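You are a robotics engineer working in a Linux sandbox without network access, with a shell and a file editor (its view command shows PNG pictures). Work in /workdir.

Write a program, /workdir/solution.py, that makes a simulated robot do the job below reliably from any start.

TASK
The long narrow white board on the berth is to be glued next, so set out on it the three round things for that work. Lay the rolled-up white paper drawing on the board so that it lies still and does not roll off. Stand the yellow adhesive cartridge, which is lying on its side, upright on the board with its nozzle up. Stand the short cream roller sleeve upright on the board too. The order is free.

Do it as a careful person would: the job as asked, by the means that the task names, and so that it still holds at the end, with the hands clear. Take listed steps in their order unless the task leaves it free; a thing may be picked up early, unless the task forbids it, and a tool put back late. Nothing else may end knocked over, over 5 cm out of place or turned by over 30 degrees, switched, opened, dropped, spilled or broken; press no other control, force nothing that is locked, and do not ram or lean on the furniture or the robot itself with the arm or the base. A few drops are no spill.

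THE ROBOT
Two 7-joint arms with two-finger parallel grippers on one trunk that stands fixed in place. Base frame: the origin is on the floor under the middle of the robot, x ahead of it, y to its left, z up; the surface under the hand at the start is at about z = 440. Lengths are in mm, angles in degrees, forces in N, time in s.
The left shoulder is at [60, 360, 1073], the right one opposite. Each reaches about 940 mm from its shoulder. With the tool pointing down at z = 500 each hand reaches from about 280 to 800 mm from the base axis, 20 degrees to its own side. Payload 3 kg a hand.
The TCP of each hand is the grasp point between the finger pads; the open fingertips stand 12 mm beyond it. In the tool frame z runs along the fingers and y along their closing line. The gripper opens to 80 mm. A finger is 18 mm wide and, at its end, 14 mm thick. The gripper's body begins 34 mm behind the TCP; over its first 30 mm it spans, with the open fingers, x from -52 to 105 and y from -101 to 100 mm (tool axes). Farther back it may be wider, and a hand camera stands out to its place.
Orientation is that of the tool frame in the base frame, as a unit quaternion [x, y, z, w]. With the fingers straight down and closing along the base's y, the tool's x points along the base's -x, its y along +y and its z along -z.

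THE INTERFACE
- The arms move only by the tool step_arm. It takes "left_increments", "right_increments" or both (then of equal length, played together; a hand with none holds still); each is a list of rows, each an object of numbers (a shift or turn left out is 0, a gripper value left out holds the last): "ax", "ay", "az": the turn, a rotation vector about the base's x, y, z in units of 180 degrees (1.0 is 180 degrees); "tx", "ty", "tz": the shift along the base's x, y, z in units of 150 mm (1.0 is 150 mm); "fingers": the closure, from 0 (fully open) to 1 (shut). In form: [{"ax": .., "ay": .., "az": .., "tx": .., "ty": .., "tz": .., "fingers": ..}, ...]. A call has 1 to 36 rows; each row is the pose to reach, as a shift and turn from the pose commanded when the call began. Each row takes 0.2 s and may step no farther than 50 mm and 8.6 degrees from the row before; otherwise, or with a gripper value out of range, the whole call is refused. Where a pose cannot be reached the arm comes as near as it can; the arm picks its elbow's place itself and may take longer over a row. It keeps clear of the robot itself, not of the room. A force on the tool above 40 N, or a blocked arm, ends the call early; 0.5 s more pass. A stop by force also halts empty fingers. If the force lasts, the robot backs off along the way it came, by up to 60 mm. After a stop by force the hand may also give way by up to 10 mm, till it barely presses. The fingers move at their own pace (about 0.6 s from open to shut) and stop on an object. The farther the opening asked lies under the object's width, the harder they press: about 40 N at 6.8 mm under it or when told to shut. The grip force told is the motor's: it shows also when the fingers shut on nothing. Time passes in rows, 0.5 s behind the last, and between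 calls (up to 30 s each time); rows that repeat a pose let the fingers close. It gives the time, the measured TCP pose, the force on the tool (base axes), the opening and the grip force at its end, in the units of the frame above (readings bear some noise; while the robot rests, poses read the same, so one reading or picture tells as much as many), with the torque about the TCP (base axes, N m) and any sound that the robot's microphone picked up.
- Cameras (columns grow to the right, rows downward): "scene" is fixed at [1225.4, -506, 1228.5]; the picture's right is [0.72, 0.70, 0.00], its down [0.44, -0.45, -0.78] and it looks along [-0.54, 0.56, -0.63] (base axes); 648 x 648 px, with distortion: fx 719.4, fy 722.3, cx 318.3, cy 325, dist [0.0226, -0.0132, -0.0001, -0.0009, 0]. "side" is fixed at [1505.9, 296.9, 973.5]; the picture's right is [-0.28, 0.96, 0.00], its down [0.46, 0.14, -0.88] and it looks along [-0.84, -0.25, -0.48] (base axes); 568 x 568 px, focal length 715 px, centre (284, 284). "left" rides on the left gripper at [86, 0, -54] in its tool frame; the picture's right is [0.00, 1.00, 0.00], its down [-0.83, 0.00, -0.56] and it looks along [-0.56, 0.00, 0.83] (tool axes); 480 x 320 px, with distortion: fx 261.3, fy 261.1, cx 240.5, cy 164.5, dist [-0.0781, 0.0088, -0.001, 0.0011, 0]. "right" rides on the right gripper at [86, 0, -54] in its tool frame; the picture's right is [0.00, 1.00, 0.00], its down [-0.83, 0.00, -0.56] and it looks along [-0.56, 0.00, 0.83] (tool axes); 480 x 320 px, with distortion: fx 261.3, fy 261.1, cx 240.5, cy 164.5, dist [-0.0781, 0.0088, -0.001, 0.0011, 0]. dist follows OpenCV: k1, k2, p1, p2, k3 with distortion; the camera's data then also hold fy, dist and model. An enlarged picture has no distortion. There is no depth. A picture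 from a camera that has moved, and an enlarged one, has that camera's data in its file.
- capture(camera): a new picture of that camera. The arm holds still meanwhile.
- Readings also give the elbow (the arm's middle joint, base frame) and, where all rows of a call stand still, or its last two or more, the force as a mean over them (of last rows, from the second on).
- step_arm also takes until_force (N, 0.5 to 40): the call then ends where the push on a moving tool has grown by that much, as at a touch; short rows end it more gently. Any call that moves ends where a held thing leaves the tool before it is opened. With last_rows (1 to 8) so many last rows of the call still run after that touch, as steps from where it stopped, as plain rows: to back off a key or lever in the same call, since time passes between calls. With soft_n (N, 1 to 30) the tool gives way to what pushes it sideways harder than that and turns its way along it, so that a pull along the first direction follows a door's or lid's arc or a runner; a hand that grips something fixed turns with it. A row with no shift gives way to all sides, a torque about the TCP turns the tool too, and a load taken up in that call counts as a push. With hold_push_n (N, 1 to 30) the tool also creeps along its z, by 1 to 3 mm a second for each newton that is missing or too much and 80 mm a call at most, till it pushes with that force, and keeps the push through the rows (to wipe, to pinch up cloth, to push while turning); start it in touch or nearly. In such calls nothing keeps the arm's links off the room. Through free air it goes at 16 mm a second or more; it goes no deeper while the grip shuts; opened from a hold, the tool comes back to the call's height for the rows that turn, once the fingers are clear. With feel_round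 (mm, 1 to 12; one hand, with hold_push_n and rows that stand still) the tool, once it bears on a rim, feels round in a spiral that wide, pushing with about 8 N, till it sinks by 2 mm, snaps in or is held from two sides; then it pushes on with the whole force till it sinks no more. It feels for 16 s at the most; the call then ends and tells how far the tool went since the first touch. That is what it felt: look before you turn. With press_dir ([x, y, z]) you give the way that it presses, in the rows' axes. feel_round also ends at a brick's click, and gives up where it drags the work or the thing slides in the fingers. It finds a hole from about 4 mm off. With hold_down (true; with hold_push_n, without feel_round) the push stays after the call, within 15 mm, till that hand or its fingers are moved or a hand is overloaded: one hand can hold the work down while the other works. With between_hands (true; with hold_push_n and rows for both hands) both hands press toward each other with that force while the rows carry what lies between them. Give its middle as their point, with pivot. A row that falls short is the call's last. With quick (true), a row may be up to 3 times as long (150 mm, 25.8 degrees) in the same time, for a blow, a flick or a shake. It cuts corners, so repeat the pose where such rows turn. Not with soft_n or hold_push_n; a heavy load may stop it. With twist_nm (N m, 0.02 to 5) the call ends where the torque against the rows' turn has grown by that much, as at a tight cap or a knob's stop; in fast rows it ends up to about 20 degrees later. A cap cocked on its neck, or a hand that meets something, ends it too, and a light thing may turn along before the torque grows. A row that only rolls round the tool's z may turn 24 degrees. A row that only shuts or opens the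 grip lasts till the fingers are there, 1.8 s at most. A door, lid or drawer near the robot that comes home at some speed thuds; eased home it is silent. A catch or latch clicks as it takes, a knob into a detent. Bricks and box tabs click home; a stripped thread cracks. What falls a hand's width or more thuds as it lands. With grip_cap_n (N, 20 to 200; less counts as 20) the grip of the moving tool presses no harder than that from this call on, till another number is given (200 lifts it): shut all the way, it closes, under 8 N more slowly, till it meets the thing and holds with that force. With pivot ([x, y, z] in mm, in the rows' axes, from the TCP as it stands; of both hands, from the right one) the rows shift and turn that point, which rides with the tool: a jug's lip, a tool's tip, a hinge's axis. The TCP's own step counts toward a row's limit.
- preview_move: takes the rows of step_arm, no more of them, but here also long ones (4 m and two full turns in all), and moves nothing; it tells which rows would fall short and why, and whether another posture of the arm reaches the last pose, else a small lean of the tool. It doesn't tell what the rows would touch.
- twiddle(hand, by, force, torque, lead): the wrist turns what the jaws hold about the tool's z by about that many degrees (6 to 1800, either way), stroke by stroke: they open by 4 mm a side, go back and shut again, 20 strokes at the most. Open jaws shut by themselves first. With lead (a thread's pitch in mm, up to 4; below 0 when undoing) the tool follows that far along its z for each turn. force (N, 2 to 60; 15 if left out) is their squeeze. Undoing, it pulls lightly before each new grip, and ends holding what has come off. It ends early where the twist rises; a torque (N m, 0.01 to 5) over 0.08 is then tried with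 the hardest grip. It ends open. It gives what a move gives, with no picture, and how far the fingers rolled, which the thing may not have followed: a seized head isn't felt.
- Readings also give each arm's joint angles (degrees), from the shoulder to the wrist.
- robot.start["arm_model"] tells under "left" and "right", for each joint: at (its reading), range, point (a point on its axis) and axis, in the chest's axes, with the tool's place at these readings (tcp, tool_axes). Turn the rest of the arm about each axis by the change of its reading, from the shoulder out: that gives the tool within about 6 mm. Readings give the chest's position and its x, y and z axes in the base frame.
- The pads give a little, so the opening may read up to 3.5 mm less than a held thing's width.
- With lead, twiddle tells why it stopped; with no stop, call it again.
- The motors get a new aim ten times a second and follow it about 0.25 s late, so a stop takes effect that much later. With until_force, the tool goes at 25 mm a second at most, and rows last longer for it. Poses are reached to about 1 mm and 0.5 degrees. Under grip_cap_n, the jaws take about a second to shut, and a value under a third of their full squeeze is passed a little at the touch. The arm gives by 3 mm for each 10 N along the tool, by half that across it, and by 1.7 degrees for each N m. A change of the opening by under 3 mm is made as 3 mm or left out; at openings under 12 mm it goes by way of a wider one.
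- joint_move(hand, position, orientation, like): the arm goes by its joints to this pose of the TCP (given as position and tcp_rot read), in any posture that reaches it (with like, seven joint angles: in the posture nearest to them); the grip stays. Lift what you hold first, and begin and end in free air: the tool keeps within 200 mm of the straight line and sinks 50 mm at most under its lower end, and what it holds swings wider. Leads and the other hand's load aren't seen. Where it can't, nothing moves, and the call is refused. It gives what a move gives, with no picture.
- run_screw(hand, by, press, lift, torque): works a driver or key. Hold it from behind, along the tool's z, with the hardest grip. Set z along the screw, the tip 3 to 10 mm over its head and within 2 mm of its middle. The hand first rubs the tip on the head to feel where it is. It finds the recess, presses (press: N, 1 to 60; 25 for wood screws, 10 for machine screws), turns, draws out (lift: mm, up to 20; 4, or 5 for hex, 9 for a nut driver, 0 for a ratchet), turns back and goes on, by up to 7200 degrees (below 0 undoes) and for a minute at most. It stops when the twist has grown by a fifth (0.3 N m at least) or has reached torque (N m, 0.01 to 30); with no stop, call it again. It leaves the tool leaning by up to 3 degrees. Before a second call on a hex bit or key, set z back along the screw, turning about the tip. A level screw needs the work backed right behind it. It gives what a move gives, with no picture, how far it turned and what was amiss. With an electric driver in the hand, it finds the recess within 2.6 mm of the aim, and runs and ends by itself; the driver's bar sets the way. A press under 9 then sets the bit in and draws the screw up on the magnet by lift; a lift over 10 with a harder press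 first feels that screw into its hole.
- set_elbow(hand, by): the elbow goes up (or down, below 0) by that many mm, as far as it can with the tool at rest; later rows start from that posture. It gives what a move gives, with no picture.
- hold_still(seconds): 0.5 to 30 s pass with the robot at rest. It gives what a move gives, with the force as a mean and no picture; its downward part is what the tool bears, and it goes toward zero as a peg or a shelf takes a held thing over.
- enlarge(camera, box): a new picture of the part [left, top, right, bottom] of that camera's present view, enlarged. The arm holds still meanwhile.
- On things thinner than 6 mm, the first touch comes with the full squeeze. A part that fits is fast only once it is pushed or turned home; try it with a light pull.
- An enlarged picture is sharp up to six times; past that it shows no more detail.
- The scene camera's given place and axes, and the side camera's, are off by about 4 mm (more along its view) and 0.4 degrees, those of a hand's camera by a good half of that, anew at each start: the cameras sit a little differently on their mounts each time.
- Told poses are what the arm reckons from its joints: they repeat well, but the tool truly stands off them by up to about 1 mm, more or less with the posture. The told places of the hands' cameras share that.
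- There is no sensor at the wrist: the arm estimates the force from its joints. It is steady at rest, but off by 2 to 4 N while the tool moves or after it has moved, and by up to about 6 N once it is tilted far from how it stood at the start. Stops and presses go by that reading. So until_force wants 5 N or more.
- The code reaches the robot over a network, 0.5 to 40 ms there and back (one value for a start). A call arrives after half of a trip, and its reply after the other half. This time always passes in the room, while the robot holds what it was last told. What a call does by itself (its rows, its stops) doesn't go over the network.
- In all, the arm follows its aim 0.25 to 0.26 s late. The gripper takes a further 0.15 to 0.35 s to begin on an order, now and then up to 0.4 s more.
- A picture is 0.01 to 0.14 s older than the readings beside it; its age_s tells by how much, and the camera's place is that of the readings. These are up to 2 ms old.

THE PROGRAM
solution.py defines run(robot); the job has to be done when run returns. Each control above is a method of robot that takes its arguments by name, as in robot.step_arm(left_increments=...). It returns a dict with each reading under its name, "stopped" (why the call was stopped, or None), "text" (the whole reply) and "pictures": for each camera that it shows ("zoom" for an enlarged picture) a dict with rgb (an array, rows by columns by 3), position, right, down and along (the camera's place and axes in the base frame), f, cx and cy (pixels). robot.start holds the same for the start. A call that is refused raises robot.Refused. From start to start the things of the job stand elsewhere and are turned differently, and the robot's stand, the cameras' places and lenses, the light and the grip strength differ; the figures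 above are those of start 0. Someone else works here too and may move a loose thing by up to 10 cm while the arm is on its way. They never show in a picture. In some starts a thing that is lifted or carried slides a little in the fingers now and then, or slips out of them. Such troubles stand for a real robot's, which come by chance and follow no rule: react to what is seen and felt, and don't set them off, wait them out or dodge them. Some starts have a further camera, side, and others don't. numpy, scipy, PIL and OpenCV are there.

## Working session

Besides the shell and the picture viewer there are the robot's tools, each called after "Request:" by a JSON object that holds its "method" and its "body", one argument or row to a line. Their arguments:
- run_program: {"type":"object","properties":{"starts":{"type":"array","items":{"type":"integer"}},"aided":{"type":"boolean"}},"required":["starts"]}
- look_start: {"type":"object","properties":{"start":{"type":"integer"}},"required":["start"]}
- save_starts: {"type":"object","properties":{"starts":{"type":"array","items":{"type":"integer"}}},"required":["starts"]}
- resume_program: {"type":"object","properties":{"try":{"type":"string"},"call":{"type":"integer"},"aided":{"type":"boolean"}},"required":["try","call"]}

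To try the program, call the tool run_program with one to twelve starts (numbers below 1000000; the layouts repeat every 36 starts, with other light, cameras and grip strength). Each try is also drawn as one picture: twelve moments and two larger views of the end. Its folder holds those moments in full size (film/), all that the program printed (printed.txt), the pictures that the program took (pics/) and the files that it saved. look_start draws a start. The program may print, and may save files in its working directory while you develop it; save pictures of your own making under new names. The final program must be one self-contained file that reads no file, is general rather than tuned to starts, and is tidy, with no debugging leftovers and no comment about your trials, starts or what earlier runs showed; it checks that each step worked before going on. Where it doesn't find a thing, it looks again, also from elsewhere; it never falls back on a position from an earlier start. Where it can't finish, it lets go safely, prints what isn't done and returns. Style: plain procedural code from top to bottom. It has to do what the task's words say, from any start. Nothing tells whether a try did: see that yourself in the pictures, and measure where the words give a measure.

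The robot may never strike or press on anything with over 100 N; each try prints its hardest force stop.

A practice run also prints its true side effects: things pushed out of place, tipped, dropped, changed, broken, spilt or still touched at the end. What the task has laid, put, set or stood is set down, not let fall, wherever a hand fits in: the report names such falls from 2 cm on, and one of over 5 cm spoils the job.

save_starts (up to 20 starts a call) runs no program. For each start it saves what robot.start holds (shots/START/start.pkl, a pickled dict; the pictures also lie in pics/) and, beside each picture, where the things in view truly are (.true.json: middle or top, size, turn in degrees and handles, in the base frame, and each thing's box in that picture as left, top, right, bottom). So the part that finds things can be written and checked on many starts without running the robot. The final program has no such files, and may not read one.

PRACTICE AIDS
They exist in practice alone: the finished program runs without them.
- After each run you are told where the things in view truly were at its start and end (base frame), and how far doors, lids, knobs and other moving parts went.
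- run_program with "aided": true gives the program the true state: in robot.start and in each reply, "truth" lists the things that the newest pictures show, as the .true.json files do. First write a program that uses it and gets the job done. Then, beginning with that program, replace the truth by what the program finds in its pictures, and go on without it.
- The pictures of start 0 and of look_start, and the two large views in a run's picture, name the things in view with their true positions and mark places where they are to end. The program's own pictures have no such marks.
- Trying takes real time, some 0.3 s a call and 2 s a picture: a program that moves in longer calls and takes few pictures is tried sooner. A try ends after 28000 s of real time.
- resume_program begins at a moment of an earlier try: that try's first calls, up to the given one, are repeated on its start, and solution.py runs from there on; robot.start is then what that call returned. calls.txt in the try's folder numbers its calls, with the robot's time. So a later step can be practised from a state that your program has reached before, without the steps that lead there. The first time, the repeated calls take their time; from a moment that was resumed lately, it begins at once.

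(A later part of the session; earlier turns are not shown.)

```bash
cd /workdir && cat src/a_base.py src/c_room.py
```

```text
"""Set out the paper roll, the roller sleeve and the adhesive cartridge on the white board.

The board, the things and what is in the way are found by fitting their shapes to the
pictures. Each pick and place is planned with a model of the arms, and each thing is set
down by touch and looked at afterwards. Lengths are in mm, angles in radians unless named.
"""
import cv2
import numpy as np
from scipy import ndimage
from scipy.spatial.transform import Rotation

HANDS = ('right', 'left')
UP = np.array([0.0, 0.0, 1.0])
BERTH_Z, RAIL_HEIGHT = 440.0, 60.0
BOARD_LENGTH, BOARD_WIDTH, BOARD_THICKNESS = 840.0, 105.0, 22.0
BOARD_Z = BERTH_Z + 2 * BOARD_THICKNESS          # the board lies on a second one

# The things as cylinders, in the order of work: the lowest first, the tallest last.
# The cartridge's axis points to its nozzle, the roll's to the side of its rubber band.
SHAPES = {
    'roll': dict(radius=16.0, half=105.0, barrel=(-105.0, 105.0), band=22.0, stands=False),
    'sleeve': dict(radius=18.0, half=50.0, barrel=(-50.0, 50.0), stands=True),
    'cartridge': dict(radius=23.5, half=116.0, barrel=(-116.0, 98.0), band=(59.5, 89.0), stands=True),
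}
SQUEEZE = dict(roll=20, sleeve=20, cartridge=40)                           # N
HELD_WIDTH = dict(roll=(25, 36), sleeve=(12, 39), cartridge=(41, 52))      # the sleeve is foam and flattens
HOLD_DOUBT = dict(roll=16.0, sleeve=22.0, cartridge=12.0)                  # how far off a held thing may hang


# ---------------------------------------------------------------- small helpers

def unit(v):
    return v / np.maximum(np.linalg.norm(v, axis=-1, keepdims=True), 1e-9)


def dot(a, b):
    return np.sum(a * b, axis=-1)


def ramp(x, zero, one):
    return np.clip((x - zero) / (one - zero), 0.0, 1.0)


def lack(value, wanted):
    """Squared share by which a value stays under the wanted one."""
    return np.maximum(0.0, 1.0 - value / wanted) ** 2


def direction(yaw, pitch=0.0):
    yaw, pitch = np.broadcast_arrays(yaw, pitch)
    return np.stack([np.cos(yaw) * np.cos(pitch), np.sin(yaw) * np.cos(pitch), np.sin(pitch)], axis=-1)


def turn(vector):
    return Rotation.from_rotvec(vector).as_matrix()


def turn_between(start, end):
    return Rotation.from_matrix(end @ np.swapaxes(start, -1, -2)).as_rotvec()


def tool_frame(yaw_deg, lean_deg):
    """The tool pointing down, leaned toward its camera's side and then turned about the vertical."""
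    return Rotation.from_euler('ZY', [yaw_deg, lean_deg], degrees=True).as_matrix() @ np.diag([-1.0, 1.0, -1.0])


def minimise(cost, guess, spread, rounds=8, count=120):
    """Cross-entropy search; cost takes many parameter rows at once."""
    random = np.random.default_rng(0)
    best = mean = np.array(guess, float)
    spread = np.array(spread, float)
    for _ in range(rounds):
        trials = np.vstack([best, mean, mean + spread * random.standard_normal((count, len(mean)))])
        values = cost(trials)
        elite = trials[np.argsort(values)[:count // 8]]
        best, mean, spread = elite[0], elite.mean(axis=0), 0.3 * spread + 0.8 * elite.std(axis=0)
    return best, values.min()


# ---------------------------------------------------------------- model of the arms

# Balls (x, y, z, radius in the tool frame) that cover the gripper, its camera and the flange.
PALM_BALLS = np.array(
    [(x, y, -46, 12) for x in (-15, 15) for y in (-90, -60, -30, 0, 30, 60, 90)]
    + [(0, y, -75, 32) for y in (-70, -25, 25, 70)]
    + [(-36, 0, -52, 17), (86, 0, -54, 20), (55, 0, -82, 12), (-5, -50, -122, 35), (-5, 50, -122, 35),
       (0, 0, -128, 48), (0, 0, -170, 48), (0, 0, -215, 52)], float)


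def finger_balls(opening):
    return np.array([(x, side * (opening / 2 + y), z, radius) for side in (-1, 1)
                     for x, y, z, radius in ((-3, 7, 5, 7), (3, 7, 5, 7), (0, 10, -11, 10), (0, 13, -26, 13))], float)


def read_arm(start, hand):
    model = start['arm_model'][hand]
    origin, axes = np.array(start['chest position']), np.array(start['chest axes'])
    return dict(hand=hand, at=np.radians(model['at']), range=np.radians(model['range']),
                point=origin + np.array(model['point']) @ axes, axis=unit(np.array(model['axis']) @ axes),
                tcp=origin + np.array(model['tcp']) @ axes,
                tool=Rotation.from_matrix((np.array(model['tool_axes']) @ axes).T).as_matrix())


def forward(arm, joints):
    """Tool places, tool frames, joint points and joint axes for rows of joint angles."""
    frame, shift = np.eye(3)[None], np.zeros((len(joints), 3))
    points, axes = np.empty((2, len(joints), 7, 3))
    for i in range(7):
        points[:, i], axes[:, i] = frame @ arm['point'][i] + shift, frame @ arm['axis'][i]
        cross = np.cross(np.eye(3), arm['axis'][i])
        angle = (joints[:, i] - arm['at'][i])[:, None, None]
        frame = frame @ (np.eye(3) + np.sin(angle) * cross + (1 - np.cos(angle)) * (cross @ cross))
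        shift = points[:, i] - frame @ arm['point'][i]
    return frame @ arm['tcp'] + shift, frame @ arm['tool'], points, axes


def joint_step(arm, joints, place, frame, wish=0.0):
    """The least joint motion toward the poses, as the robot makes it, plus what it can of a wished one."""
    tcp, tool, points, axes = forward(arm, joints)
    slopes = np.concatenate([np.cross(axes, tcp[:, None] - points) / 300, axes], axis=2)
    error = np.concatenate([(place - tcp) / 300, turn_between(tool, frame)], axis=1)
    size = np.linalg.norm(error, axis=1, keepdims=True)
    wish = wish + np.zeros_like(joints)
    rest = error / np.maximum(1.0, size / 0.4) - np.einsum('nji,nj->ni', slopes, wish)
    square = np.swapaxes(slopes, 1, 2) @ slopes + (1e-4 + 0.05 * size[:, :, None] ** 2) * np.eye(6)
    return joints + wish + (slopes @ np.linalg.solve(square, rest[:, :, None]))[:, :, 0], 300 * size[:, 0]


def arm_balls(arm, joints):
    """Balls that cover wrist and forearm, for rows of joint angles."""
    _, _, points, axes = forward(arm, joints)
    elbow, wrist = points[:, 3], points[:, 5]
    centres = [wrist + 30 * axes[:, 5], wrist - 30 * axes[:, 5]]
    centres += [wrist + share * (elbow - wrist) for share in (0.2, 0.4, 0.6, 0.8, 1.0)]
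    return np.stack(centres, axis=1), np.array([58.0, 58.0, 72.0, 66.0, 66.0, 66.0, 75.0])


def place_balls(balls, place, frame):
    return place[..., None, :] + balls[:, :3] @ np.swapaxes(frame, -1, -2)


def pose_of(job, hand):
    reading = job['reading']
    return np.array(reading[hand + '_position']), Rotation.from_quat(reading[hand + '_tcp_rot']).as_matrix()


def joints_of(job, hand):
    return np.radians(job['reading'][hand + '_joint angles'])


def opening_of(job, hand):
    return job['reading'][hand + '_gripper_width']


def whole_arm_balls(job, hand):
    balls = np.vstack([PALM_BALLS, finger_balls(opening_of(job, hand))])
    centres, radii = arm_balls(job['arms'][hand], joints_of(job, hand)[None])
    return np.vstack([place_balls(balls, *pose_of(job, hand)), centres[0]]), np.r_[balls[:, 3], radii]


# ---------------------------------------------------------------- what is in the way

GRID_CORNER, GRID_STEP, GRID_SHAPE = np.array([50.0, -750.0, BERTH_Z + 4]), 10.0, (105, 175, 70)


def cord_map(view):
    """Two maps: nearness to a thin dark line, and whether such a line could be seen there."""
    light, free = view['maps'][..., 2], view['maps'][..., 3]
    behind = cv2.morphologyEx(light, cv2.MORPH_CLOSE, np.ones((15, 15)))
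    line = (behind - light > 0.55) & (light < -0.8) & (view['maps'][..., 0] < 0.15) & (free > 0)
    line &= ~ndimage.binary_dilation(ndimage.binary_erosion(line, np.ones((8, 8))), np.ones((17, 17)))
    distance = cv2.distanceTransform((~line).astype(np.uint8), cv2.DIST_L2, 3)
    return np.dstack([1 / (1 + (distance / 7) ** 2), ramp(behind, -1.1, -0.4) * free]).astype(np.float32), line


def cord_points(rows, lengths):
    """Points of cords that leave the berth at x, y toward a yaw and hang with a given radius of bend."""
    bend = np.abs(rows[:, 3:]) + 1e-3
    run, rise = bend * np.arcsinh(lengths / bend), np.hypot(bend, np.maximum(lengths, 0)) - bend
    foot = np.c_[rows[:, :2], np.full(len(rows), BERTH_Z + 3)]
    return foot[:, None] + run[..., None] * direction(rows[:, 2])[:, None] + rise[..., None] * UP


def trail_points(foot, yaw, rows, lengths):
    """Points of cords that lie on the berth, from a foot on. A row holds a turn and five shifts to the side."""
    aside = rows[:, 1:] @ np.array([np.interp(lengths, np.linspace(0, lengths[-1], 5), one) for one in np.eye(5)])
    way = direction(yaw + rows[:, :1])
    return foot + lengths[:, None] * way + aside[..., None] * np.cross(UP, way)


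def find_cord(board, views):
    """Points along a cord that hangs down across the board and trails on over the berth; none if none shows."""
    maps, lines = zip(*[cord_map(view) for view in views])

    def agreement(points):
        near, seen = np.stack([sample(view, points, image) for view, image in zip(views, maps)], axis=1)
        return ((near * seen).sum(axis=0) / (seen.sum(axis=0) + 1.5)) ** 2

    def cost(rows):
        points = cord_points(rows, np.linspace(0, 520, 27))
        along, across = on_board(board, points)
        crosses = (across[:, 0] * across[:, -1] < 0) & (np.abs(along).max(axis=1) < BOARD_LENGTH / 2)
        hanging = ramp(points[..., 2], BERTH_Z - 20, BERTH_Z + 50)
        return ramp(rows[:, 3], 240, 500) - crosses * (hanging * agreement(points)).mean(axis=1)

    feet = np.vstack([cast(view, np.argwhere(line)[::5, ::-1], BERTH_Z + 3) for view, line in zip(views, lines)
                      if line.any()] + [np.array([[500.0, 0.0, BERTH_Z]])])
    feet = np.unique(np.round(feet[in_workspace(feet), :2] / 16), axis=0) * 16
    feet = feet[np.argsort(-agreement(np.c_[feet, np.full(len(feet), BERTH_Z + 3)]))[:200]]
    rows = np.array([(*foot, yaw, bend) for foot in feet
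                     for yaw in np.radians(np.arange(0, 360, 10)) for bend in (120, 200)])
    values, fits = np.concatenate([cost(part) for part in np.array_split(rows, 10)]), []
    for _ in range(8):
        best = rows[np.argmin(values)]
        fits.append(minimise(cost, best, [15, 15, 0.1, 30], rounds=10))
        values[(np.linalg.norm(rows[:, :2] - best[:2], axis=1) < 40) & (np.cos(rows[:, 2] - best[2]) > 0.95)] = 0
    row, value = min(fits, key=lambda fit: fit[1])
    if value > -0.08:
        return np.zeros((0, 3))
    hanging = cord_points(row[None], np.arange(0, 1000, 5.0))[0]

    def trail_cost(rows):
        points = trail_points(hanging[0], row[2] + np.pi, rows, np.linspace(0, 480, 49))
        return (np.diff(rows[:, 1:], 2) ** 2).sum(axis=1) / 40000 - agreement(points).mean(axis=1)

    rows = np.array([[turned, shift, 0, 0, 0, 0] for turned in np.radians(np.arange(-70, 71, 2)) for shift in (-15, 0, 15)])
    trail, _ = minimise(trail_cost, rows[np.argmin(trail_cost(rows))], [0.03] + [12] * 5, rounds=10)
    return np.vstack([trail_points(hanging[0], row[2] + np.pi, trail[None], np.arange(0, 481, 5.0))[0, ::-1], hanging])


def cord_crossing(job, centre, axis):
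    """The point at which the cord on the berth may be caught in the roll, and its way there, from the plug; or None."""
    trail = job['cord'][job['cord'][:, 2] < BERTH_Z + 30] * [1, 1, 0] + centre[2] * UP
    gaps = thing_gap(dict(name='roll', centre=centre, axis=unit(axis * [1, 1, 0])), trail)
    if gaps.min(initial=np.inf) > 18:
        return None
    nearest, half = np.argmin(gaps), SHAPES['roll']['half']
    before, after = trail[np.clip([nearest - 25, nearest + 15], 0, len(trail) - 1)]
    return centre + np.clip(dot(trail[nearest] - centre, axis), -half, half) * axis, unit(after - before)


def clutter_map(view):
    """Two maps: too dark or too coloured for the bare berth, and seen."""
    s = np.moveaxis(view['maps'], 2, 0)
    odd = np.maximum(ramp(s[2], -0.8, -1.2), ramp(np.maximum(np.abs(s[0]), np.abs(s[1])), 0.22, 0.35))
    return np.dstack([cv2.dilate(odd, np.ones((5, 5))), s[3] * (1 - is_yellow(s))]).astype(np.float32)


def in_rail(board, views, points):
    """Which points lie in or behind the low rail beyond the board's near end; it shows by the blue tape on its top."""
    def line(rows):
        normals = turn(rows[:, 1:] * UP) @ board['axis']
        return board['centre'] * [1, 1, 0] + (BERTH_Z + RAIL_HEIGHT) * UP - rows[:, :1] * normals, normals

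    def cost(rows):
        middles, normals = (part[:, None] for part in line(rows))
        top = middles + np.linspace(-500, 500, 51)[:, None] * np.cross(UP, normals)
        tape, inside = (np.stack([sample(view, top + by * normals) for view in views], axis=1) for by in (-6, 6))
        seen = tape[3] * inside[3] * np.array([1.0 if view['camera'] in HANDS else 0.2 for view in views])[:, None, None]
        return -(seen * (is_blue(tape) - 0.7 * is_blue(inside))).sum(axis=(0, 2)) / (seen.sum(axis=(0, 2)) + 20)

    row, value = minimise(cost, [BOARD_LENGTH / 2 + 50, 0], [40, 0.1], count=200)
    middles, normals = line(row[None])
    return (dot(points - middles[0], normals[0]) < 0) & (points[..., 2] < BERTH_Z + RAIL_HEIGHT) & (value < -0.1)


def distance_grid(filled):
    if not filled.any():
        return np.full(GRID_SHAPE, 1000.0, np.float32)
    return (ndimage.distance_transform_edt(~filled) * GRID_STEP).astype(np.float32)


def map_room(job, views):
    """Distance grids for the hanging cord and for whatever no picture shows to be bare berth.

    Such clutter is taken to reach 70 mm up. The side of the board from which nothing is fetched
    gets no close look, so the hands keep 130 mm above all of it.
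    """
    job['cord'] = find_cord(job['board'], views)
    cells = np.round((job['cord'] - GRID_CORNER) / GRID_STEP).astype(int)
    filled = np.zeros(GRID_SHAPE, bool)
    filled[tuple(cells[((cells >= 0) & (cells < GRID_SHAPE)).all(axis=1)].T)] = True
    job['cord grid'] = distance_grid(filled)

    points = GRID_CORNER + GRID_STEP * np.moveaxis(np.indices((*GRID_SHAPE[:2], 13), np.float32), 0, -1)
    odd, seen = np.stack([sample(view, points, clutter_map(view)) for view in views], axis=1)
    clutter = ((odd * seen).sum(axis=0) > 0.75 * seen.sum(axis=0)) & (seen.sum(axis=0) > 1.5)
    along, across = on_board(job['board'], points)
    clutter &= (np.abs(along) > BOARD_LENGTH / 2 + 10) | (np.abs(across) > BOARD_WIDTH / 2 + 30)
    clutter &= (points[..., 2] < BERTH_Z + 70) & ndimage.maximum_filter(clutter[..., :3].any(axis=2), 3)[..., None]
    for pose in job['things'].values():
        clutter &= thing_gap(pose, points) > 14
    clutter[..., 2:] &= ndimage.binary_opening(clutter, np.ones((2, 2, 3)))[..., 2:]
    side = np.sign(sum(on_board(job['board'], pose['centre'])[1] for pose in job['things'].values()))
    filled = np.zeros(GRID_SHAPE, bool)
    filled[..., :13] = clutter | in_rail(job['board'], views, points) | (-side * across > BOARD_WIDTH / 2 + 68)
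    job['clutter grid'] = distance_grid(filled)


def grid_gap(grid, points):
    cells = np.moveaxis((points - GRID_CORNER) / GRID_STEP, -1, 0)
    return ndimage.map_coordinates(grid, cells, order=1, mode='nearest') - 3


def box_gap(*beyond):
    """Distance to a box, from how far points lie beyond each pair of its faces."""
    return np.sqrt(sum(np.maximum(part, 0) ** 2 for part in beyond)) + np.minimum(np.maximum.reduce(beyond), 0)


def ground_gap(board, points):
    along, across = on_board(board, points)
    return np.minimum(points[..., 2] - BERTH_Z, box_gap(np.abs(along) - BOARD_LENGTH / 2,
                                                        np.abs(across) - BOARD_WIDTH / 2, points[..., 2] - BOARD_Z))


def thing_gap(pose, points):
    offset, shape = points - pose['centre'], SHAPES[pose['name']]
    along = dot(offset, pose['axis'])
    return box_gap(np.abs(along) - shape['half'],
                   np.sqrt(np.maximum(dot(offset, offset) - along ** 2, 0)) - shape['radius'])


def robot_gap(hand, points):
    """Distance to the other arm, which waits at its rest, and to the plate that the arms stand on."""
    gap = box_gap(points[..., 0] - 170, np.abs(points[..., 1]) - 480, np.abs(points[..., 2] - 710) - 30)
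    for height, radius in ((80, 110), (230, 80), (340, 80)):
        gap = np.minimum(gap, np.linalg.norm(points - REST[HANDS[hand == 'right']] - height * UP, axis=-1) - radius)
    return gap


def crowding(job, hand, centres, radii, skip=None):
    """A cost for sets of balls: 0 with room to spare, 1 to 3 at a touch. The thing named in skip is left out."""
    def worst(gaps, wanted):
        return lack((gaps - radii).min(axis=-1), wanted)

    cost = 2 * worst(grid_gap(job['cord grid'], centres), 35) + worst(grid_gap(job['clutter grid'], centres), 18)
    for name, pose in job['things'].items():
        if name != skip:
            cost += 3 * worst(thing_gap(pose, centres), 35)
    return cost + 2 * worst(robot_gap(hand, centres), 40)
```

```bash
cd /workdir && cat src/d_plan.py; cat dev/hook.py; cat dev/pl.sh
```

```text
# ---------------------------------------------------------------- planning
# A hold is where a thing's centre and axis lie in the tool frame.

SPOTS = np.arange(-390.0, 391.0, 10.0)           # places along the board's middle line
RETREAT = 70.0                                   # how far the open hand draws back
LIFT = 40.0                                      # height at which carrying begins and ends


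def strain(arm, joints, error):
    margin = np.minimum(joints - arm['range'][:, 0], arm['range'][:, 1] - joints).min(axis=-1)
    return 1.5 * lack(margin, np.radians(10)) + 0.5 * joints[:, 2] ** 2 + np.minimum(error / 3, 5) ** 2


def settle(arm, joints, places, frames):
    _, tool, _, axes = forward(arm, joints)
    joints[:, 6] += dot(turn_between(tool, frames), axes[:, 6])
    for _ in range(14):
        joints, error = joint_step(arm, joints, places, frames)
        joints[:, :6] = np.clip(joints[:, :6], *arm['range'][:6].T)
    middle = arm['range'][6].mean()
    joints[:, 6] = middle + (joints[:, 6] - middle + np.pi) % (2 * np.pi) - np.pi
    return joints, strain(arm, joints, error)


def reach(arm, joints, places, frames):
    """Joint angles for poses and their strain, found from the given angles or else with the wrist aimed first."""
    found, cost = settle(arm, joints + np.zeros((len(places), 7)), places, frames)
    stuck = np.nonzero(cost > 0.2)[0]
    if len(stuck):
        aimed, aims = (joints + np.zeros((len(places), 7)))[stuck], frames[stuck, :, 2]
        forearm, hinge = np.swapaxes(forward(arm, aimed)[3][:, 4:6], 0, 1)
        wanted = np.cross(forearm, aims)
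        aimed[:, 4] += np.arctan2(dot(np.cross(hinge, wanted), forearm), dot(hinge, wanted))
        aimed[:, 4] = (aimed[:, 4] + np.pi) % (2 * np.pi) - np.pi
        aimed[:, 5] = np.arccos(np.clip(dot(forearm, aims), -1, 1))
        aimed, other = settle(arm, aimed, places[stuck], frames[stuck])
        better = other + 0.1 < cost[stuck]
        found[stuck[better]], cost[stuck[better]] = aimed[better], other[better] + 0.1
    return found, cost


def arm_cost(job, hand, joints):
    centres, radii = arm_balls(job['arms'][hand], joints)
    return (crowding(job, hand, centres[:, :5], radii[:5])
            + 4 * lack((ground_gap(job['board'], centres) - radii).min(axis=-1), 30))


def pose_cost(job, hand, places, frames, shifts, name=None):
    """Cost of tool poses at a thing, together with the poses at these shifts from them."""
    balls = np.vstack([PALM_BALLS, finger_balls(open_for(name))])
    leeway = np.where(np.arange(len(balls)) < len(PALM_BALLS), 0.0, 9.0) - balls[:, 3]
    cost, joints = np.zeros(len(places)), np.tile(joints_of(job, hand), (len(places), 1))
    for shift in shifts:
        live = cost < 6
        centres = place_balls(balls, (places + shift)[live], frames[live])
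        cost[live] = np.maximum(cost[live], crowding(job, hand, centres, balls[:, 3], name)
                                + 30 * lack((ground_gap(job['board'], centres) + leeway).min(axis=-1), 12))
    cost[cost >= 6] = np.inf
    for shift in shifts[::max(len(shifts) - 1, 1)]:
        live = cost < 8
        if live.any():
            joints[live], strained = reach(job['arms'][hand], joints[live], (places + shift)[live], frames[live])
            cost[live] += 0.7 * (strained + arm_cost(job, hand, joints[live]))
    return cost


def open_for(name):
    return 80.0 if name is None else 2 * SHAPES[name]['radius'] + 22


def thing_balls(name, centres, axes):
    radius, half = SHAPES[name]['radius'], SHAPES[name]['half']
    stations = np.linspace(0.7 * radius - half, half - 0.7 * radius, int(1.6 * half / radius) + 1)
    return centres[..., None, :] + stations[:, None] * axes[..., None, :], np.full(len(stations), radius + 1)


def possible_holds(name):
    """Centres, axes and costs of the holds that leave the palm clear of the thing."""
    offsets = dict(roll=np.arange(-80, 81, 20), sleeve=[-30, 0, 30], cartridge=[-10, -3, 5])[name]
    angle, offset = (part.ravel() for part in np.meshgrid(np.radians(np.arange(0, 360, 10)), offsets))
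    axes = np.stack([np.sin(angle), 0 * angle, np.cos(angle)], axis=1)
    centres = 2 * UP - offset[:, None] * axes
    gaps = thing_gap(dict(name=name, centre=centres[:, None], axis=axes[:, None]), PALM_BALLS[:, :3]) - PALM_BALLS[:, 3]
    cost = dict(roll=0.7 * (offset / 100) ** 2 + 2 * axes[:, 2] ** 2,
                sleeve=0.5 * (1 + np.sign(offset) * axes[:, 2]) + 0.3 * axes[:, 0] ** 2,
                cartridge=((offset + 3) / 20) ** 2 + 4 * axes[:, 2] ** 2 + 0.4 * (axes[:, 0] < 0))[name]
    good = (gaps.min(axis=1) > 7) & (cost < 1.2)
    return centres[good], axes[good], cost[good]


def axis_frames(axes, sideways):
    sideways = unit(sideways - dot(sideways, axes)[..., None] * axes)
    axes = axes + 0 * sideways
    return np.stack([np.cross(sideways, axes), sideways, axes], axis=-1)


def tool_frames(hold_axes, axis, standing):
    """For each hold, the sensible tool frames all round a thing's axis: hold numbers and frames."""
    first = np.array([1.0, 0.0, 0.0]) if standing else unit(np.cross(UP, axis))
    spins = np.radians(np.arange(0, 360, 10))[:, None]
    around = axis_frames(axis, np.cos(spins) * first + np.sin(spins) * np.cross(axis, first))
    frames = around @ np.swapaxes(axis_frames(hold_axes, np.array([0.0, 1.0, 0.0])), 1, 2)[:, None]
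    sensible = (frames[..., 2, 2] < (0.35 if standing else -0.6)) & (np.abs(frames[..., 2, 1]) < 0.4)
    return np.nonzero(sensible)[0], frames[sensible]


def pickings(job, hand, name, holds):
    """The ways to take a thing where it is: hold numbers, places, frames and costs."""
    pose = job['things'][name]
    index, frames = tool_frames(holds[1], pose['axis'], pose['standing'])
    places = pose['centre'] - np.einsum('nij,nj->ni', frames, holds[0][index])
    back = -frames[:, :, 2]
    cost = pose_cost(job, hand, places, frames, [130 * back, LIFT * UP, 60 * back, 0.0], name)
    return index, places, frames, cost + holds[2][index] + 0.4 * (1 - back[:, 2]) + frames[:, 2, 1] ** 2


def goal_centres(job, name, spots):
    shape = SHAPES[name]
    height = shape['half'] if shape['stands'] else shape['radius']
    return job['board']['centre'] + np.multiply.outer(spots, job['board']['axis']) + height * UP


def placings(job, hand, name, holds):
    """The ways to set a held thing on the board: hold and spot numbers, axes, hovers, places, frames and costs.

    The hover is the shift from which the thing comes down; it lies farther back where the cord hangs low.
    """
    shape, along = SHAPES[name], job['board']['axis']
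    goals = goal_centres(job, name, SPOTS)
    hovers = LIFT * UP - np.outer([0, 35, 70], along)
    tight = np.array([crowding(job, hand, *thing_balls(name, goals + hover, UP if shape['stands'] else along), name)
                      for hover in [*hovers, 6 * UP]])
    hover = hovers[np.argmin(tight[:3] + [[0.0], [0.05], [0.1]], axis=0)]
    behind_cord = np.minimum.accumulate(grid_gap(job['cord grid'], goals * [1, 1, 0] + (BOARD_Z + 80) * UP)) < 45
    spot_cost = np.maximum(tight[:3].min(axis=0), tight[3]) + behind_cord * (2.5 if shape['stands'] else 0.6)
    near = np.nonzero((np.linalg.norm(goals - job['arms'][hand]['point'][1], axis=1) < 1000) & (spot_cost < 6)
                      & (np.abs(SPOTS) + footprint(name) < BOARD_LENGTH / 2 - 8))[0]
    near = near[spot_cost[near] < spot_cost[near].min(initial=6) + 3.0]
    ways = []
    for axis in [UP] if shape['stands'] else [along, -along]:
        index, frames = tool_frames(holds[1], axis, shape['stands'])
        spot, which = (part.ravel() for part in np.meshgrid(near, np.arange(len(index))))
        ways.append((index[which], spot, np.tile(axis, (len(spot), 1)), frames[which]))
    index, spot, axes, frames = (np.concatenate(part) for part in zip(*ways))
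    places = goals[spot] - np.einsum('nij,nj->ni', frames, holds[0][index])
    cost = pose_cost(job, hand, places, frames, [-RETREAT * frames[:, :, 2], hover[spot], 0.0], name)
    return index, spot, axes, hover[spot], places, frames, cost + spot_cost[spot] + 2 * frames[:, 2, 1] ** 2


def footprint(name):
    return SHAPES[name]['radius' if SHAPES[name]['stands'] else 'half']


def spacing_costs(job, name):
    """For each spot of a thing: the least cost of fitting the other two on the board as well."""
    total, grids = 0.0, {}
    for axis, other in enumerate(SHAPES):
        form = [-1 if i == axis else 1 for i in range(3)]
        if other != name and is_set_out(job, other):
            spots, cost = np.array([on_board(job['board'], job['things'][other]['centre'])[0]]), np.zeros(1)
        else:
            spots, cost = SPOTS, np.minimum(job['prospects'].get(other, 0 * SPOTS), 20) * (other != name)
            cost = cost + 2 * lack(BOARD_LENGTH / 2 - np.abs(SPOTS) - footprint(other), 25)
        total, grids[other] = total + cost.reshape(form), spots.reshape(form)
    for one, other, wanted in (('roll', 'sleeve', 38), ('roll', 'cartridge', 38), ('sleeve', 'cartridge', 55)):
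        total = total + 5 * lack(np.abs(grids[one] - grids[other]) - footprint(one) - footprint(other), wanted)
    return total.min(axis=tuple(axis for axis, other in enumerate(SHAPES) if other != name))


def weigh_up(job, name):
    """For each hand: its pickings, and the cost of each hold at each spot. It also notes the thing's prospects."""
    holds, choices, prospect = possible_holds(name), {}, np.full(len(SPOTS), np.inf)
    for hand in HANDS:
        index, places, frames, cost = pickings(job, hand, name, holds)
        for place, frame in job['failed grasps']:
            cost += 2 * ((np.linalg.norm(places - place, axis=1) < 25) & (dot(frames[:, :, 0], frame[:, 0]) > 0.8))
        easiest = np.argsort(cost)
        easiest = easiest[np.sort(np.unique(index[easiest], return_index=True)[1])][:30]
        easiest = easiest[cost[easiest] < min(cost.min(), prospect.min(), 6) + 2]
        table = np.full((len(holds[0]), len(SPOTS)), np.inf)
        if len(easiest):
            which, spot, *_, turned, effort = placings(job, hand, name, [part[index[easiest]] for part in holds])
            if len(which):
                effort += 0.15 * np.linalg.norm(turn_between(frames[easiest][which], turned), axis=1)
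                np.minimum.at(table, (index[easiest][which], spot), effort)
            prospect = np.minimum(prospect, (cost[easiest, None] + table[index[easiest]]).min(axis=0))
        choices[hand] = index, places, frames, cost, table
    job['prospects'][name] = prospect
    return holds, choices


def unlike_best(job, hand, frames, cost):
    """Numbers and costs of up to three good poses that differ in turn; less turning from now is better."""
    chosen = []
    if len(cost):
        cost = cost + 0.08 * np.linalg.norm(turn_between(pose_of(job, hand)[1], frames), axis=1)
    while len(chosen) < 3 and cost.min(initial=np.inf) < 10:
        best = np.argmin(cost)
        chosen.append((best, cost[best]))
        cost[np.linalg.norm(turn_between(frames[best], frames), axis=1) < 0.5] = np.inf
    return chosen


def choose_grasps(job, name):
    """A few goals, the best first, for taking a thing so that it can also be set out."""
    holds, choices = weigh_up(job, name)
    spacing, goals = spacing_costs(job, name), []
    for hand, (index, places, frames, cost, table) in choices.items():
        later = (table + spacing - spacing.min()).min(axis=1)
        goals += [dict(hand=hand, place=places[i], frame=frames[i], hover=-130 * frames[i, :, 2], cost=total,
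                       hemmed_in=cost[i] > 3.5, hold=dict(name=name, centre=holds[0][index[i]], axis=holds[1][index[i]]))
                  for i, total in unlike_best(job, hand, frames, cost + later[index])]
    return sorted(goals, key=lambda goal: goal['cost'])


def choose_placings(job, hand):
    """A few goals, the best first, for setting out what the hand holds."""
    hold, name = job['held'], job['held']['name']
    _, spot, axes, hovers, places, frames, cost = placings(job, hand, name, (hold['centre'][None], hold['axis'][None]))
    spacing = spacing_costs(job, name)
    return [dict(hand=hand, place=places[i], frame=frames[i], hover=hovers[i], cost=total,
                 axis=axes[i], centre=goal_centres(job, name, SPOTS[spot[i]]))
            for i, total in unlike_best(job, hand, frames, cost + (spacing - spacing.min())[spot])]


def aligned(hold, centre, axis, frame):
    """The tool pose nearest to a frame at which a hold lies at this centre and along this axis."""
    frame = Rotation.align_vectors([axis], [frame @ hold['axis']])[0].as_matrix() @ frame
    return centre - frame @ hold['centre'], frame


def plan_route(job, goal):
    """Places, frames and cost of a way in three legs to a goal's hover, from where the arm can reach the goal."""
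    hand, hold, place, frame = goal['hand'], job['held'], goal['place'] + goal['hover'], goal['frame']
    arm, joints, (start_place, start_frame) = job['arms'][hand], joints_of(job, hand), pose_of(job, hand)
    end_joints = reach(arm, joints, place[None], frame[None])[0][0]
    balls = np.vstack([PALM_BALLS, finger_balls(opening_of(job, hand))])
    if hold:
        middles, radii = thing_balls(hold['name'], hold['centre'], hold['axis'])
        balls = np.vstack([balls, np.c_[middles, radii + 0.08 * np.linalg.norm(middles, axis=1)]])      # it may droop
    shares = np.linspace(0, 1, 90)[:, None]
    swing = forward(arm, joints + shares * (end_joints - joints))[1]
    swing = turn(shares * turn_between(swing[-1], frame) + (1 - shares) * turn_between(swing[0], start_frame)) @ swing
    span = np.linalg.norm(place - start_place) + 100 * np.abs(end_joints - joints).max()
    steps = int(np.clip(span / 80, 3, 8))
    weights = np.array([np.interp(np.arange(4 * steps + 1), [0, steps, 3 * steps, 4 * steps], one) for one in np.eye(4)]).T

    def course(rows):
        """A row holds the two corners, as shifts from the straight line, and the share of the turn made at each."""
        corners = np.tile(np.c_[start_place + np.outer([0, 0.25, 0.75, 1], place - start_place), [0, 0.25, 0.75, 1]],
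                          (len(rows), 1, 1))
        corners[:, 1:3] += rows.reshape(-1, 2, 4)
        points = weights @ corners
        return points[..., :3], swing[np.round(np.clip(points[..., 3], 0, 1) * (len(swing) - 1)).astype(int)]

    def cost(rows):
        places, frames = course(rows)
        tracked, strained = [np.tile(joints, (len(rows), 1))], 0.0
        for step_place, step_frame in [*zip(np.swapaxes(places, 0, 1), np.swapaxes(frames, 0, 1)),
                                       (place - goal['hover'] / 2, frame), (goal['place'], frame)][1:]:
            moved = tracked[-1]
            for _ in range(3):
                moved, error = joint_step(arm, moved, step_place, step_frame)
                moved = np.clip(moved, *arm['range'].T)
            tracked.append(moved)
            strained = np.maximum(strained, 0.4 * strain(arm, moved, error / 3))
        centres = place_balls(balls, places, frames)
        low = (ground_gap(job['board'], centres) - balls[:, 3]).min(axis=-1)
        tight = (crowding(job, hand, centres, balls[:, 3]) + 4 * lack(low, 32)
                 + arm_cost(job, hand, np.stack(tracked[:-2], axis=1).reshape(-1, 7)).reshape(len(rows), -1))
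        length = np.linalg.norm(np.diff(places, axis=1), axis=2).sum(axis=1)
        height = low.mean(axis=1) / 400 if hold else 0.1 * lack(low, 150).mean(axis=1)
        return (tight.max(axis=1) + 2 * tight.mean(axis=1) + strained + length / 1500 + height
                + 0.1 * np.abs(rows[:, 3::4]).sum(axis=1))

    size = min(0.3 * span + 15, 130)
    row, value = minimise(cost, [0, 0, 0.3 * size, 0] * 2, [size, size, size, 0.2] * 2, rounds=9, count=112)
    places, frames = course(row[None])
    return places[0], frames[0], value




# ======================= development hook (not part of the final program)
import pickle as _pk, time as _tm
_LOG = dict(views=[], events=[])
_T0 = _tm.time(); _LAST = []
def _r(x, n=0):
    return np.round(np.asarray(x, float), n).tolist() if n else np.round(np.asarray(x, float)).astype(int).tolist()
def _ps(p):
    if not p: return str(p)
    return f"{p['name']}{'^' if p.get('standing') else '_'} {_r(p['centre'])} ax{_r(p['axis'],2)} m{p.get('match',0):.2f}"
def _say(job, *a):
    print(f"[{job['reading']['t']:.0f}|{_tm.time()-_T0:.0f}]", *a)
def _wrap(name, after):
    f = globals()[name]
    def g(*a, **k):
        r = f(*a, **k); after(r, *a, **k); return r
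    globals()[name] = g
def _mv(v, job, camera, picture):
    v['id'] = len(_LOG['views']); _LAST[:] = [v]
    rd = {k: x for k, x in job['reading'].items() if k not in ('pictures', 'text', 'truth')}
    _LOG['views'].append(dict(camera=camera, picture=dict(picture), reading=rd, held=job['held'], shifts=dict(job['camera shifts']), truth=job.get('truth')))
def _ids(views): return [v['id'] for v in views]
def _ev(kind, job, **k):
    _LOG['events'].append(dict(kind=kind, t=job['reading']['t'], board=job.get('board'), things=dict(job['things']), held=job['held'], cord=job.get('cord'), **k))
def _loc(r, job, name, views):
    _say(job, 'locate', name, _ids(views), _ps(r), '' if r or name not in job['things'] else 'LOST' if job['things'][name]['lost'] else 'kept'); _ev('locate', job, name=name, views=_ids(views), result=r)
def _stock(r, job, views):
    _say(job, 'stock', r, _ps(job.get('board')))
def _room(r, job, views):
    _say(job, 'cord', _r(job['cord'][[0, 97, 157]]) if len(job['cord']) else None, {k: _r(v) for k, v in job['camera shifts'].items()}); _ev('stock', job, views=_ids(views))
def _fh(r, job, hand):
    if job['held']['name'] != 'cartridge': return
    _c, _a = held_pose(job, hand); r = match([_LAST[0]], job['held']['name'], _c[None], _a[None])[0]
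    views = [dict(id=len(_LOG['views']) - 1)]
    h = job['held']; _say(job, 'hold', _ids(views), f'm{r:.2f}', _r(h['centre'], 1), 'ang %.1f' % np.degrees(np.arctan2(h['axis'][0], h['axis'][2]))); _ev('hold', job, hand=hand, views=_ids(views))
def _send(r, job, hand, places, frames, opening=None, **o):
    d = job['reading']; p, F = pose_of(job, hand)
    _say(job, ' send', hand[0], len(places), _r(p), 'z', _r(F[:, 2], 1), 'e%.0f' % np.linalg.norm(p - places[-1]), 'q', _r(d[hand + '_joint angles']), 'w', d[hand + '_gripper_width'], 'g', round(d[hand + '_grip_force']), 'F', _r(d[hand + '_contact_force']), (d['stopped'] or '')[:90], *[(k, v) for k, v in d.items() if ('sound' in k or 'heard' in k) and v])
def _gs(r, job, name):
    _say(job, 'grasps', name, [(g['hand'][0], float(round(g['cost'], 2)), _r(g['hold']['centre']), _r(g['frame'][:, 2], 1), _r(g['frame'][:, 0], 1)) for g in r[:2]])
def _pl(r, job, hand):
    _say(job, 'placings', [(float(round(g['cost'], 2)), _r(on_board(job['board'], g['centre'])[0]), _r(g['frame'][:, 2], 1), _r(g['frame'][:, 0], 1)) for g in r[:2]])
def _rt(r, job, goal):
    hand, place = goal['hand'], goal['place'] + goal['hover']
    _say(job, ' route', hand[0], _r(place), 'cost %.2f' % r[2], 'top', _r(r[0][:, 2].max()))
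for _n, _f in (('shed_cord', lambda r, job, *a: _say(job, 'shed', r, _r(a[1]), _r(a[2], 2))), ('nudge', lambda r, job, *a: _say(job, 'nudged')), ('locate_board', lambda r, job, *a: r and _say(job, 'BOARD', _ps(job['board']))), ('make_view', _mv), ('locate', _loc), ('take_stock', _stock), ('map_room', _room), ('fit_hold', _fh), ('send', _send), ('choose_grasps', _gs), ('choose_placings', _pl), ('plan_route', _rt)):
    _wrap(_n, _f)
_run = run
def run(robot):
    import traceback
    _LOG['start'] = {k: v for k, v in robot.start.items() if k != 'pictures'}
    try:
        _run(robot)
    except Exception:
        traceback.print_exc(file=__import__('sys').stdout)
    finally:
        for v in _LOG['views']:
            v['picture']['rgb'] = cv2.imencode('.png', np.ascontiguousarray(v['picture']['rgb']))[1]
        _pk.dump(_LOG, open('log.pkl', 'wb'))
        print(' ' * 3000)
#!/bin/bash
# compact log: pl.sh RUN T0 T1
grep -v '^ *$' /workdir/runs/$1/printed.txt | awk -F'[][|]' -v a=$2 -v b=$3 '($2>=a && $2<=b) || $0 !~ /^\[/' | sed -E 's/\|[0-9]+\]/]/; s/, /,/g; s/ q \[[^]]*\]//; s/-0\.0([],])/0\1/g; s/([[,])0\.0([],])/\10\2/g; s/stopped in row ([0-9]+) \((left|right) hand\)/STOP\1/; s/the force on the tool chang.*/force/; s/  +/ /g; s/locate (....)[a-z]* \[([0-9]+)[0-9,]*\] [a-z]*/loc \1 v\2 /' | cut -c1-${4:-150}
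```

Request:
{"method": "run_program", "body": {
  "starts": [108,112,116,123,121,131]
}}

```text
start 108: the program ran to its end; ended at 354 s after 164 calls; force stops 0; side effects: none; picture: runs/022_start108/film.png
truly, at the start (base frame, mm): roller sleeve middle [666.0, -151.0, 490.0], turned 59.0 degrees; lining board middle [650.0, 186.0, 473.0], turned -86.0 degrees; rolled joinery drawing middle [505.0, -196.0, 466.0], turned 146.0 degrees; bonding adhesive cartridge middle [488.0, 20.0, 463.0], turned -108.0 degrees; work light cord middle [586.0, 75.0, 799.0]; lining board middle [670.0, 198.0, 451.0], turned -87.0 degrees; oak wedge middle [560.0, 390.0, 454.0], turned -103.0 degrees; brass tee middle [483.0, 389.0, 459.0], turned -95.0 degrees; parts crate middle [430.0, 445.0, 502.0], turned -87.0 degrees; brass hinge middle [560.0, 505.0, 447.0], turned -79.0 degrees; oak wedge middle [390.0, 390.0, 454.0], turned -99.0 degrees; bronze union middle [590.0, 555.0, 469.0], turned -90.0 degrees; door catch middle [475.0, 505.0, 455.0], turned -99.0 degrees; work light plug middle [350.0, -450.0, 482.0], turned 0.0 degrees; small clamp middle [298.0, -14.0, 449.0], turned -80.0 degrees
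truly, at the end (base frame, mm): roller sleeve middle [361.0, 163.0, 534.0], turned 4.0 degrees; lining board middle [650.0, 192.0, 473.0], turned -87.0 degrees; rolled joinery drawing middle [515.0, 174.0, 500.0], turned -176.0 degrees; bonding adhesive cartridge middle [276.0, 189.0, 600.0], turned -155.0 degrees; work light cord middle [557.0, 114.0, 796.0]

start 112: the program ran to its end; ended at 216 s after 100 calls; force stops 0; side effects: none; picture: runs/022_start112/film.png
truly, at the start (base frame, mm): roller sleeve middle [679.0, -179.0, 490.0], turned -157.0 degrees; lining board middle [650.0, 136.0, 473.0], turned -86.0 degrees; rolled joinery drawing middle [420.0, -395.0, 466.0], turned 163.0 degrees; bonding adhesive cartridge middle [488.0, -30.0, 463.0], turned -108.0 degrees; work light cord middle [596.0, 21.0, 801.0]; lining board middle [670.0, 148.0, 451.0], turned -88.0 degrees; oak wedge middle [560.0, 340.0, 454.0], turned -103.0 degrees; brass tee middle [483.0, 339.0, 459.0], turned -95.0 degrees; parts crate middle [430.0, 395.0, 502.0], turned -87.0 degrees; brass hinge middle [560.0, 455.0, 447.0], turned -79.0 degrees; work light plug middle [350.0, -500.0, 482.0], turned 0.0 degrees; small clamp middle [298.0, -64.0, 449.0], turned -80.0 degrees
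truly, at the end (base frame, mm): roller sleeve middle [366.0, 116.0, 534.0], turned -157.0 degrees; lining board middle [650.0, 136.0, 473.0], turned -86.0 degrees; rolled joinery drawing middle [530.0, 125.0, 500.0], turned -175.0 degrees; bonding adhesive cartridge middle [268.0, 111.0, 600.0], turned 165.0 degrees; work light cord middle [557.0, 44.0, 799.0]

start 116: the program ran to its end; ended at 192 s after 88 calls; force stops 0; side effects: none; picture: runs/022_start116/film.png
truly, at the start (base frame, mm): roller sleeve middle [713.0, -182.0, 490.0], turned 92.0 degrees; lining board middle [700.0, 136.0, 473.0], turned -86.0 degrees; rolled joinery drawing middle [509.0, -390.0, 468.0], turned 161.0 degrees; bonding adhesive cartridge middle [538.0, -30.0, 463.0], turned -108.0 degrees; work light cord middle [623.0, 24.0, 797.0]; work light plug middle [400.0, -500.0, 482.0], turned 0.0 degrees; oak wedge middle [610.0, 340.0, 454.0], turned -103.0 degrees; brass tee middle [533.0, 339.0, 459.0], turned -95.0 degrees; lining board middle [720.0, 148.0, 451.0], turned -88.0 degrees; parts crate middle [480.0, 395.0, 502.0], turned -87.0 degrees; small clamp middle [348.0, -64.0, 449.0], turned -80.0 degrees; oak wedge middle [440.0, 340.0, 454.0], turned -99.0 degrees; brass hinge middle [610.0, 455.0, 447.0], turned -79.0 degrees; door catch middle [525.0, 455.0, 455.0], turned -99.0 degrees; bronze union middle [640.0, 505.0, 469.0], turned -90.0 degrees; deck cleat middle [440.0, 455.0, 460.0], turned -87.0 degrees
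truly, at the end (base frame, mm): roller sleeve middle [421.0, 113.0, 534.0], turned 89.0 degrees; lining board middle [700.0, 136.0, 473.0], turned -86.0 degrees; rolled joinery drawing middle [584.0, 125.0, 500.0], turned -176.0 degrees; bonding adhesive cartridge middle [331.0, 107.0, 600.0], turned 155.0 degrees; work light cord middle [606.0, 55.0, 798.0]

start 123: the program ran to its end; ended at 226 s after 117 calls; force stops 0; side effects: none; picture: runs/022_start123/film.png
truly, at the start (base frame, mm): roller sleeve middle [744.0, -185.0, 490.0], turned -97.0 degrees; lining board middle [700.0, 86.0, 473.0], turned -86.0 degrees; rolled joinery drawing middle [570.0, -249.0, 466.0], turned 174.0 degrees; bonding adhesive cartridge middle [538.0, -80.0, 463.0], turned -108.0 degrees; work light cord middle [619.0, -30.0, 797.0]; oak wedge middle [610.0, 290.0, 454.0], turned -103.0 degrees; brass tee middle [533.0, 289.0, 459.0], turned -95.0 degrees; lining board middle [720.0, 98.0, 451.0], turned -88.0 degrees; parts crate middle [480.0, 345.0, 502.0], turned -87.0 degrees; small clamp middle [348.0, -114.0, 449.0], turned -80.0 degrees; brass hinge middle [610.0, 405.0, 447.0], turned -79.0 degrees; door catch middle [525.0, 405.0, 455.0], turned -99.0 degrees; bronze union middle [640.0, 455.0, 469.0], turned -90.0 degrees; deck cleat middle [440.0, 405.0, 460.0], turned -87.0 degrees; brass hinge middle [355.0, 405.0, 447.0], turned -102.0 degrees
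truly, at the end (base frame, mm): roller sleeve middle [422.0, 66.0, 534.0], turned -97.0 degrees; lining board middle [700.0, 86.0, 473.0], turned -86.0 degrees; rolled joinery drawing middle [576.0, 66.0, 509.0], turned 176.0 degrees; bonding adhesive cartridge middle [333.0, 60.0, 600.0], turned 169.0 degrees; work light cord middle [595.0, 33.0, 796.0]

start 121: the program ran to its end; ended at 262 s after 121 calls; force stops 0; side effects: none; picture: runs/022_start121/film.png
truly, at the start (base frame, mm): roller sleeve middle [525.0, 511.0, 490.0], turned -34.0 degrees; lining board middle [399.0, 591.0, 473.0], turned -41.0 degrees; rolled joinery drawing middle [467.0, 27.0, 456.0], turned 128.0 degrees; bonding adhesive cartridge middle [402.0, 359.0, 463.0], turned -63.0 degrees; work light cord middle [414.0, 447.0, 795.0]; work light plug middle [636.0, -71.0, 482.0], turned 45.0 degrees; lining board middle [404.0, 614.0, 451.0], turned -42.0 degrees; small clamp middle [291.0, 201.0, 449.0], turned -35.0 degrees; oak wedge middle [191.0, 672.0, 454.0], turned -58.0 degrees; brass tee middle [137.0, 617.0, 459.0], turned -50.0 degrees
truly, at the end (base frame, mm): roller sleeve middle [286.0, 460.0, 534.0], turned -14.0 degrees; lining board middle [399.0, 591.0, 473.0], turned -41.0 degrees; rolled joinery drawing middle [564.0, 778.0, 500.0], turned 48.0 degrees; bonding adhesive cartridge middle [215.0, 390.0, 600.0], turned -155.0 degrees; work light cord middle [396.0, 450.0, 793.0]

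start 131: the program ran to its end; ended at 201 s after 90 calls; force stops 0; side effects: none; picture: runs/022_start131/film.png
truly, at the start (base frame, mm): roller sleeve middle [696.0, -215.0, 490.0], turned -176.0 degrees; lining board middle [650.0, 186.0, 473.0], turned -86.0 degrees; rolled joinery drawing middle [463.0, -277.0, 469.0], turned -175.0 degrees; bonding adhesive cartridge middle [488.0, 20.0, 463.0], turned -108.0 degrees; work light cord middle [558.0, 69.0, 797.0]; brass tee middle [483.0, 389.0, 459.0], turned -95.0 degrees; oak wedge middle [560.0, 390.0, 454.0], turned -103.0 degrees; parts crate middle [430.0, 445.0, 502.0], turned -87.0 degrees; lining board middle [670.0, 198.0, 451.0], turned -88.0 degrees; oak wedge middle [390.0, 390.0, 454.0], turned -99.0 degrees; door catch middle [475.0, 505.0, 455.0], turned -99.0 degrees; brass hinge middle [560.0, 505.0, 447.0], turned -79.0 degrees; deck cleat middle [390.0, 505.0, 460.0], turned -87.0 degrees; work light plug middle [350.0, -450.0, 482.0], turned 0.0 degrees; trim batten middle [212.0, 230.0, 449.0], turned -90.0 degrees; bronze union middle [590.0, 555.0, 469.0], turned -90.0 degrees
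truly, at the end (base frame, mm): roller sleeve middle [361.0, 163.0, 534.0], turned -175.0 degrees; lining board middle [650.0, 186.0, 473.0], turned -86.0 degrees; rolled joinery drawing middle [519.0, 174.0, 500.0], turned -176.0 degrees; bonding adhesive cartridge middle [280.0, 156.0, 600.0], turned 175.0 degrees; work light cord middle [552.0, 78.0, 798.0]
```

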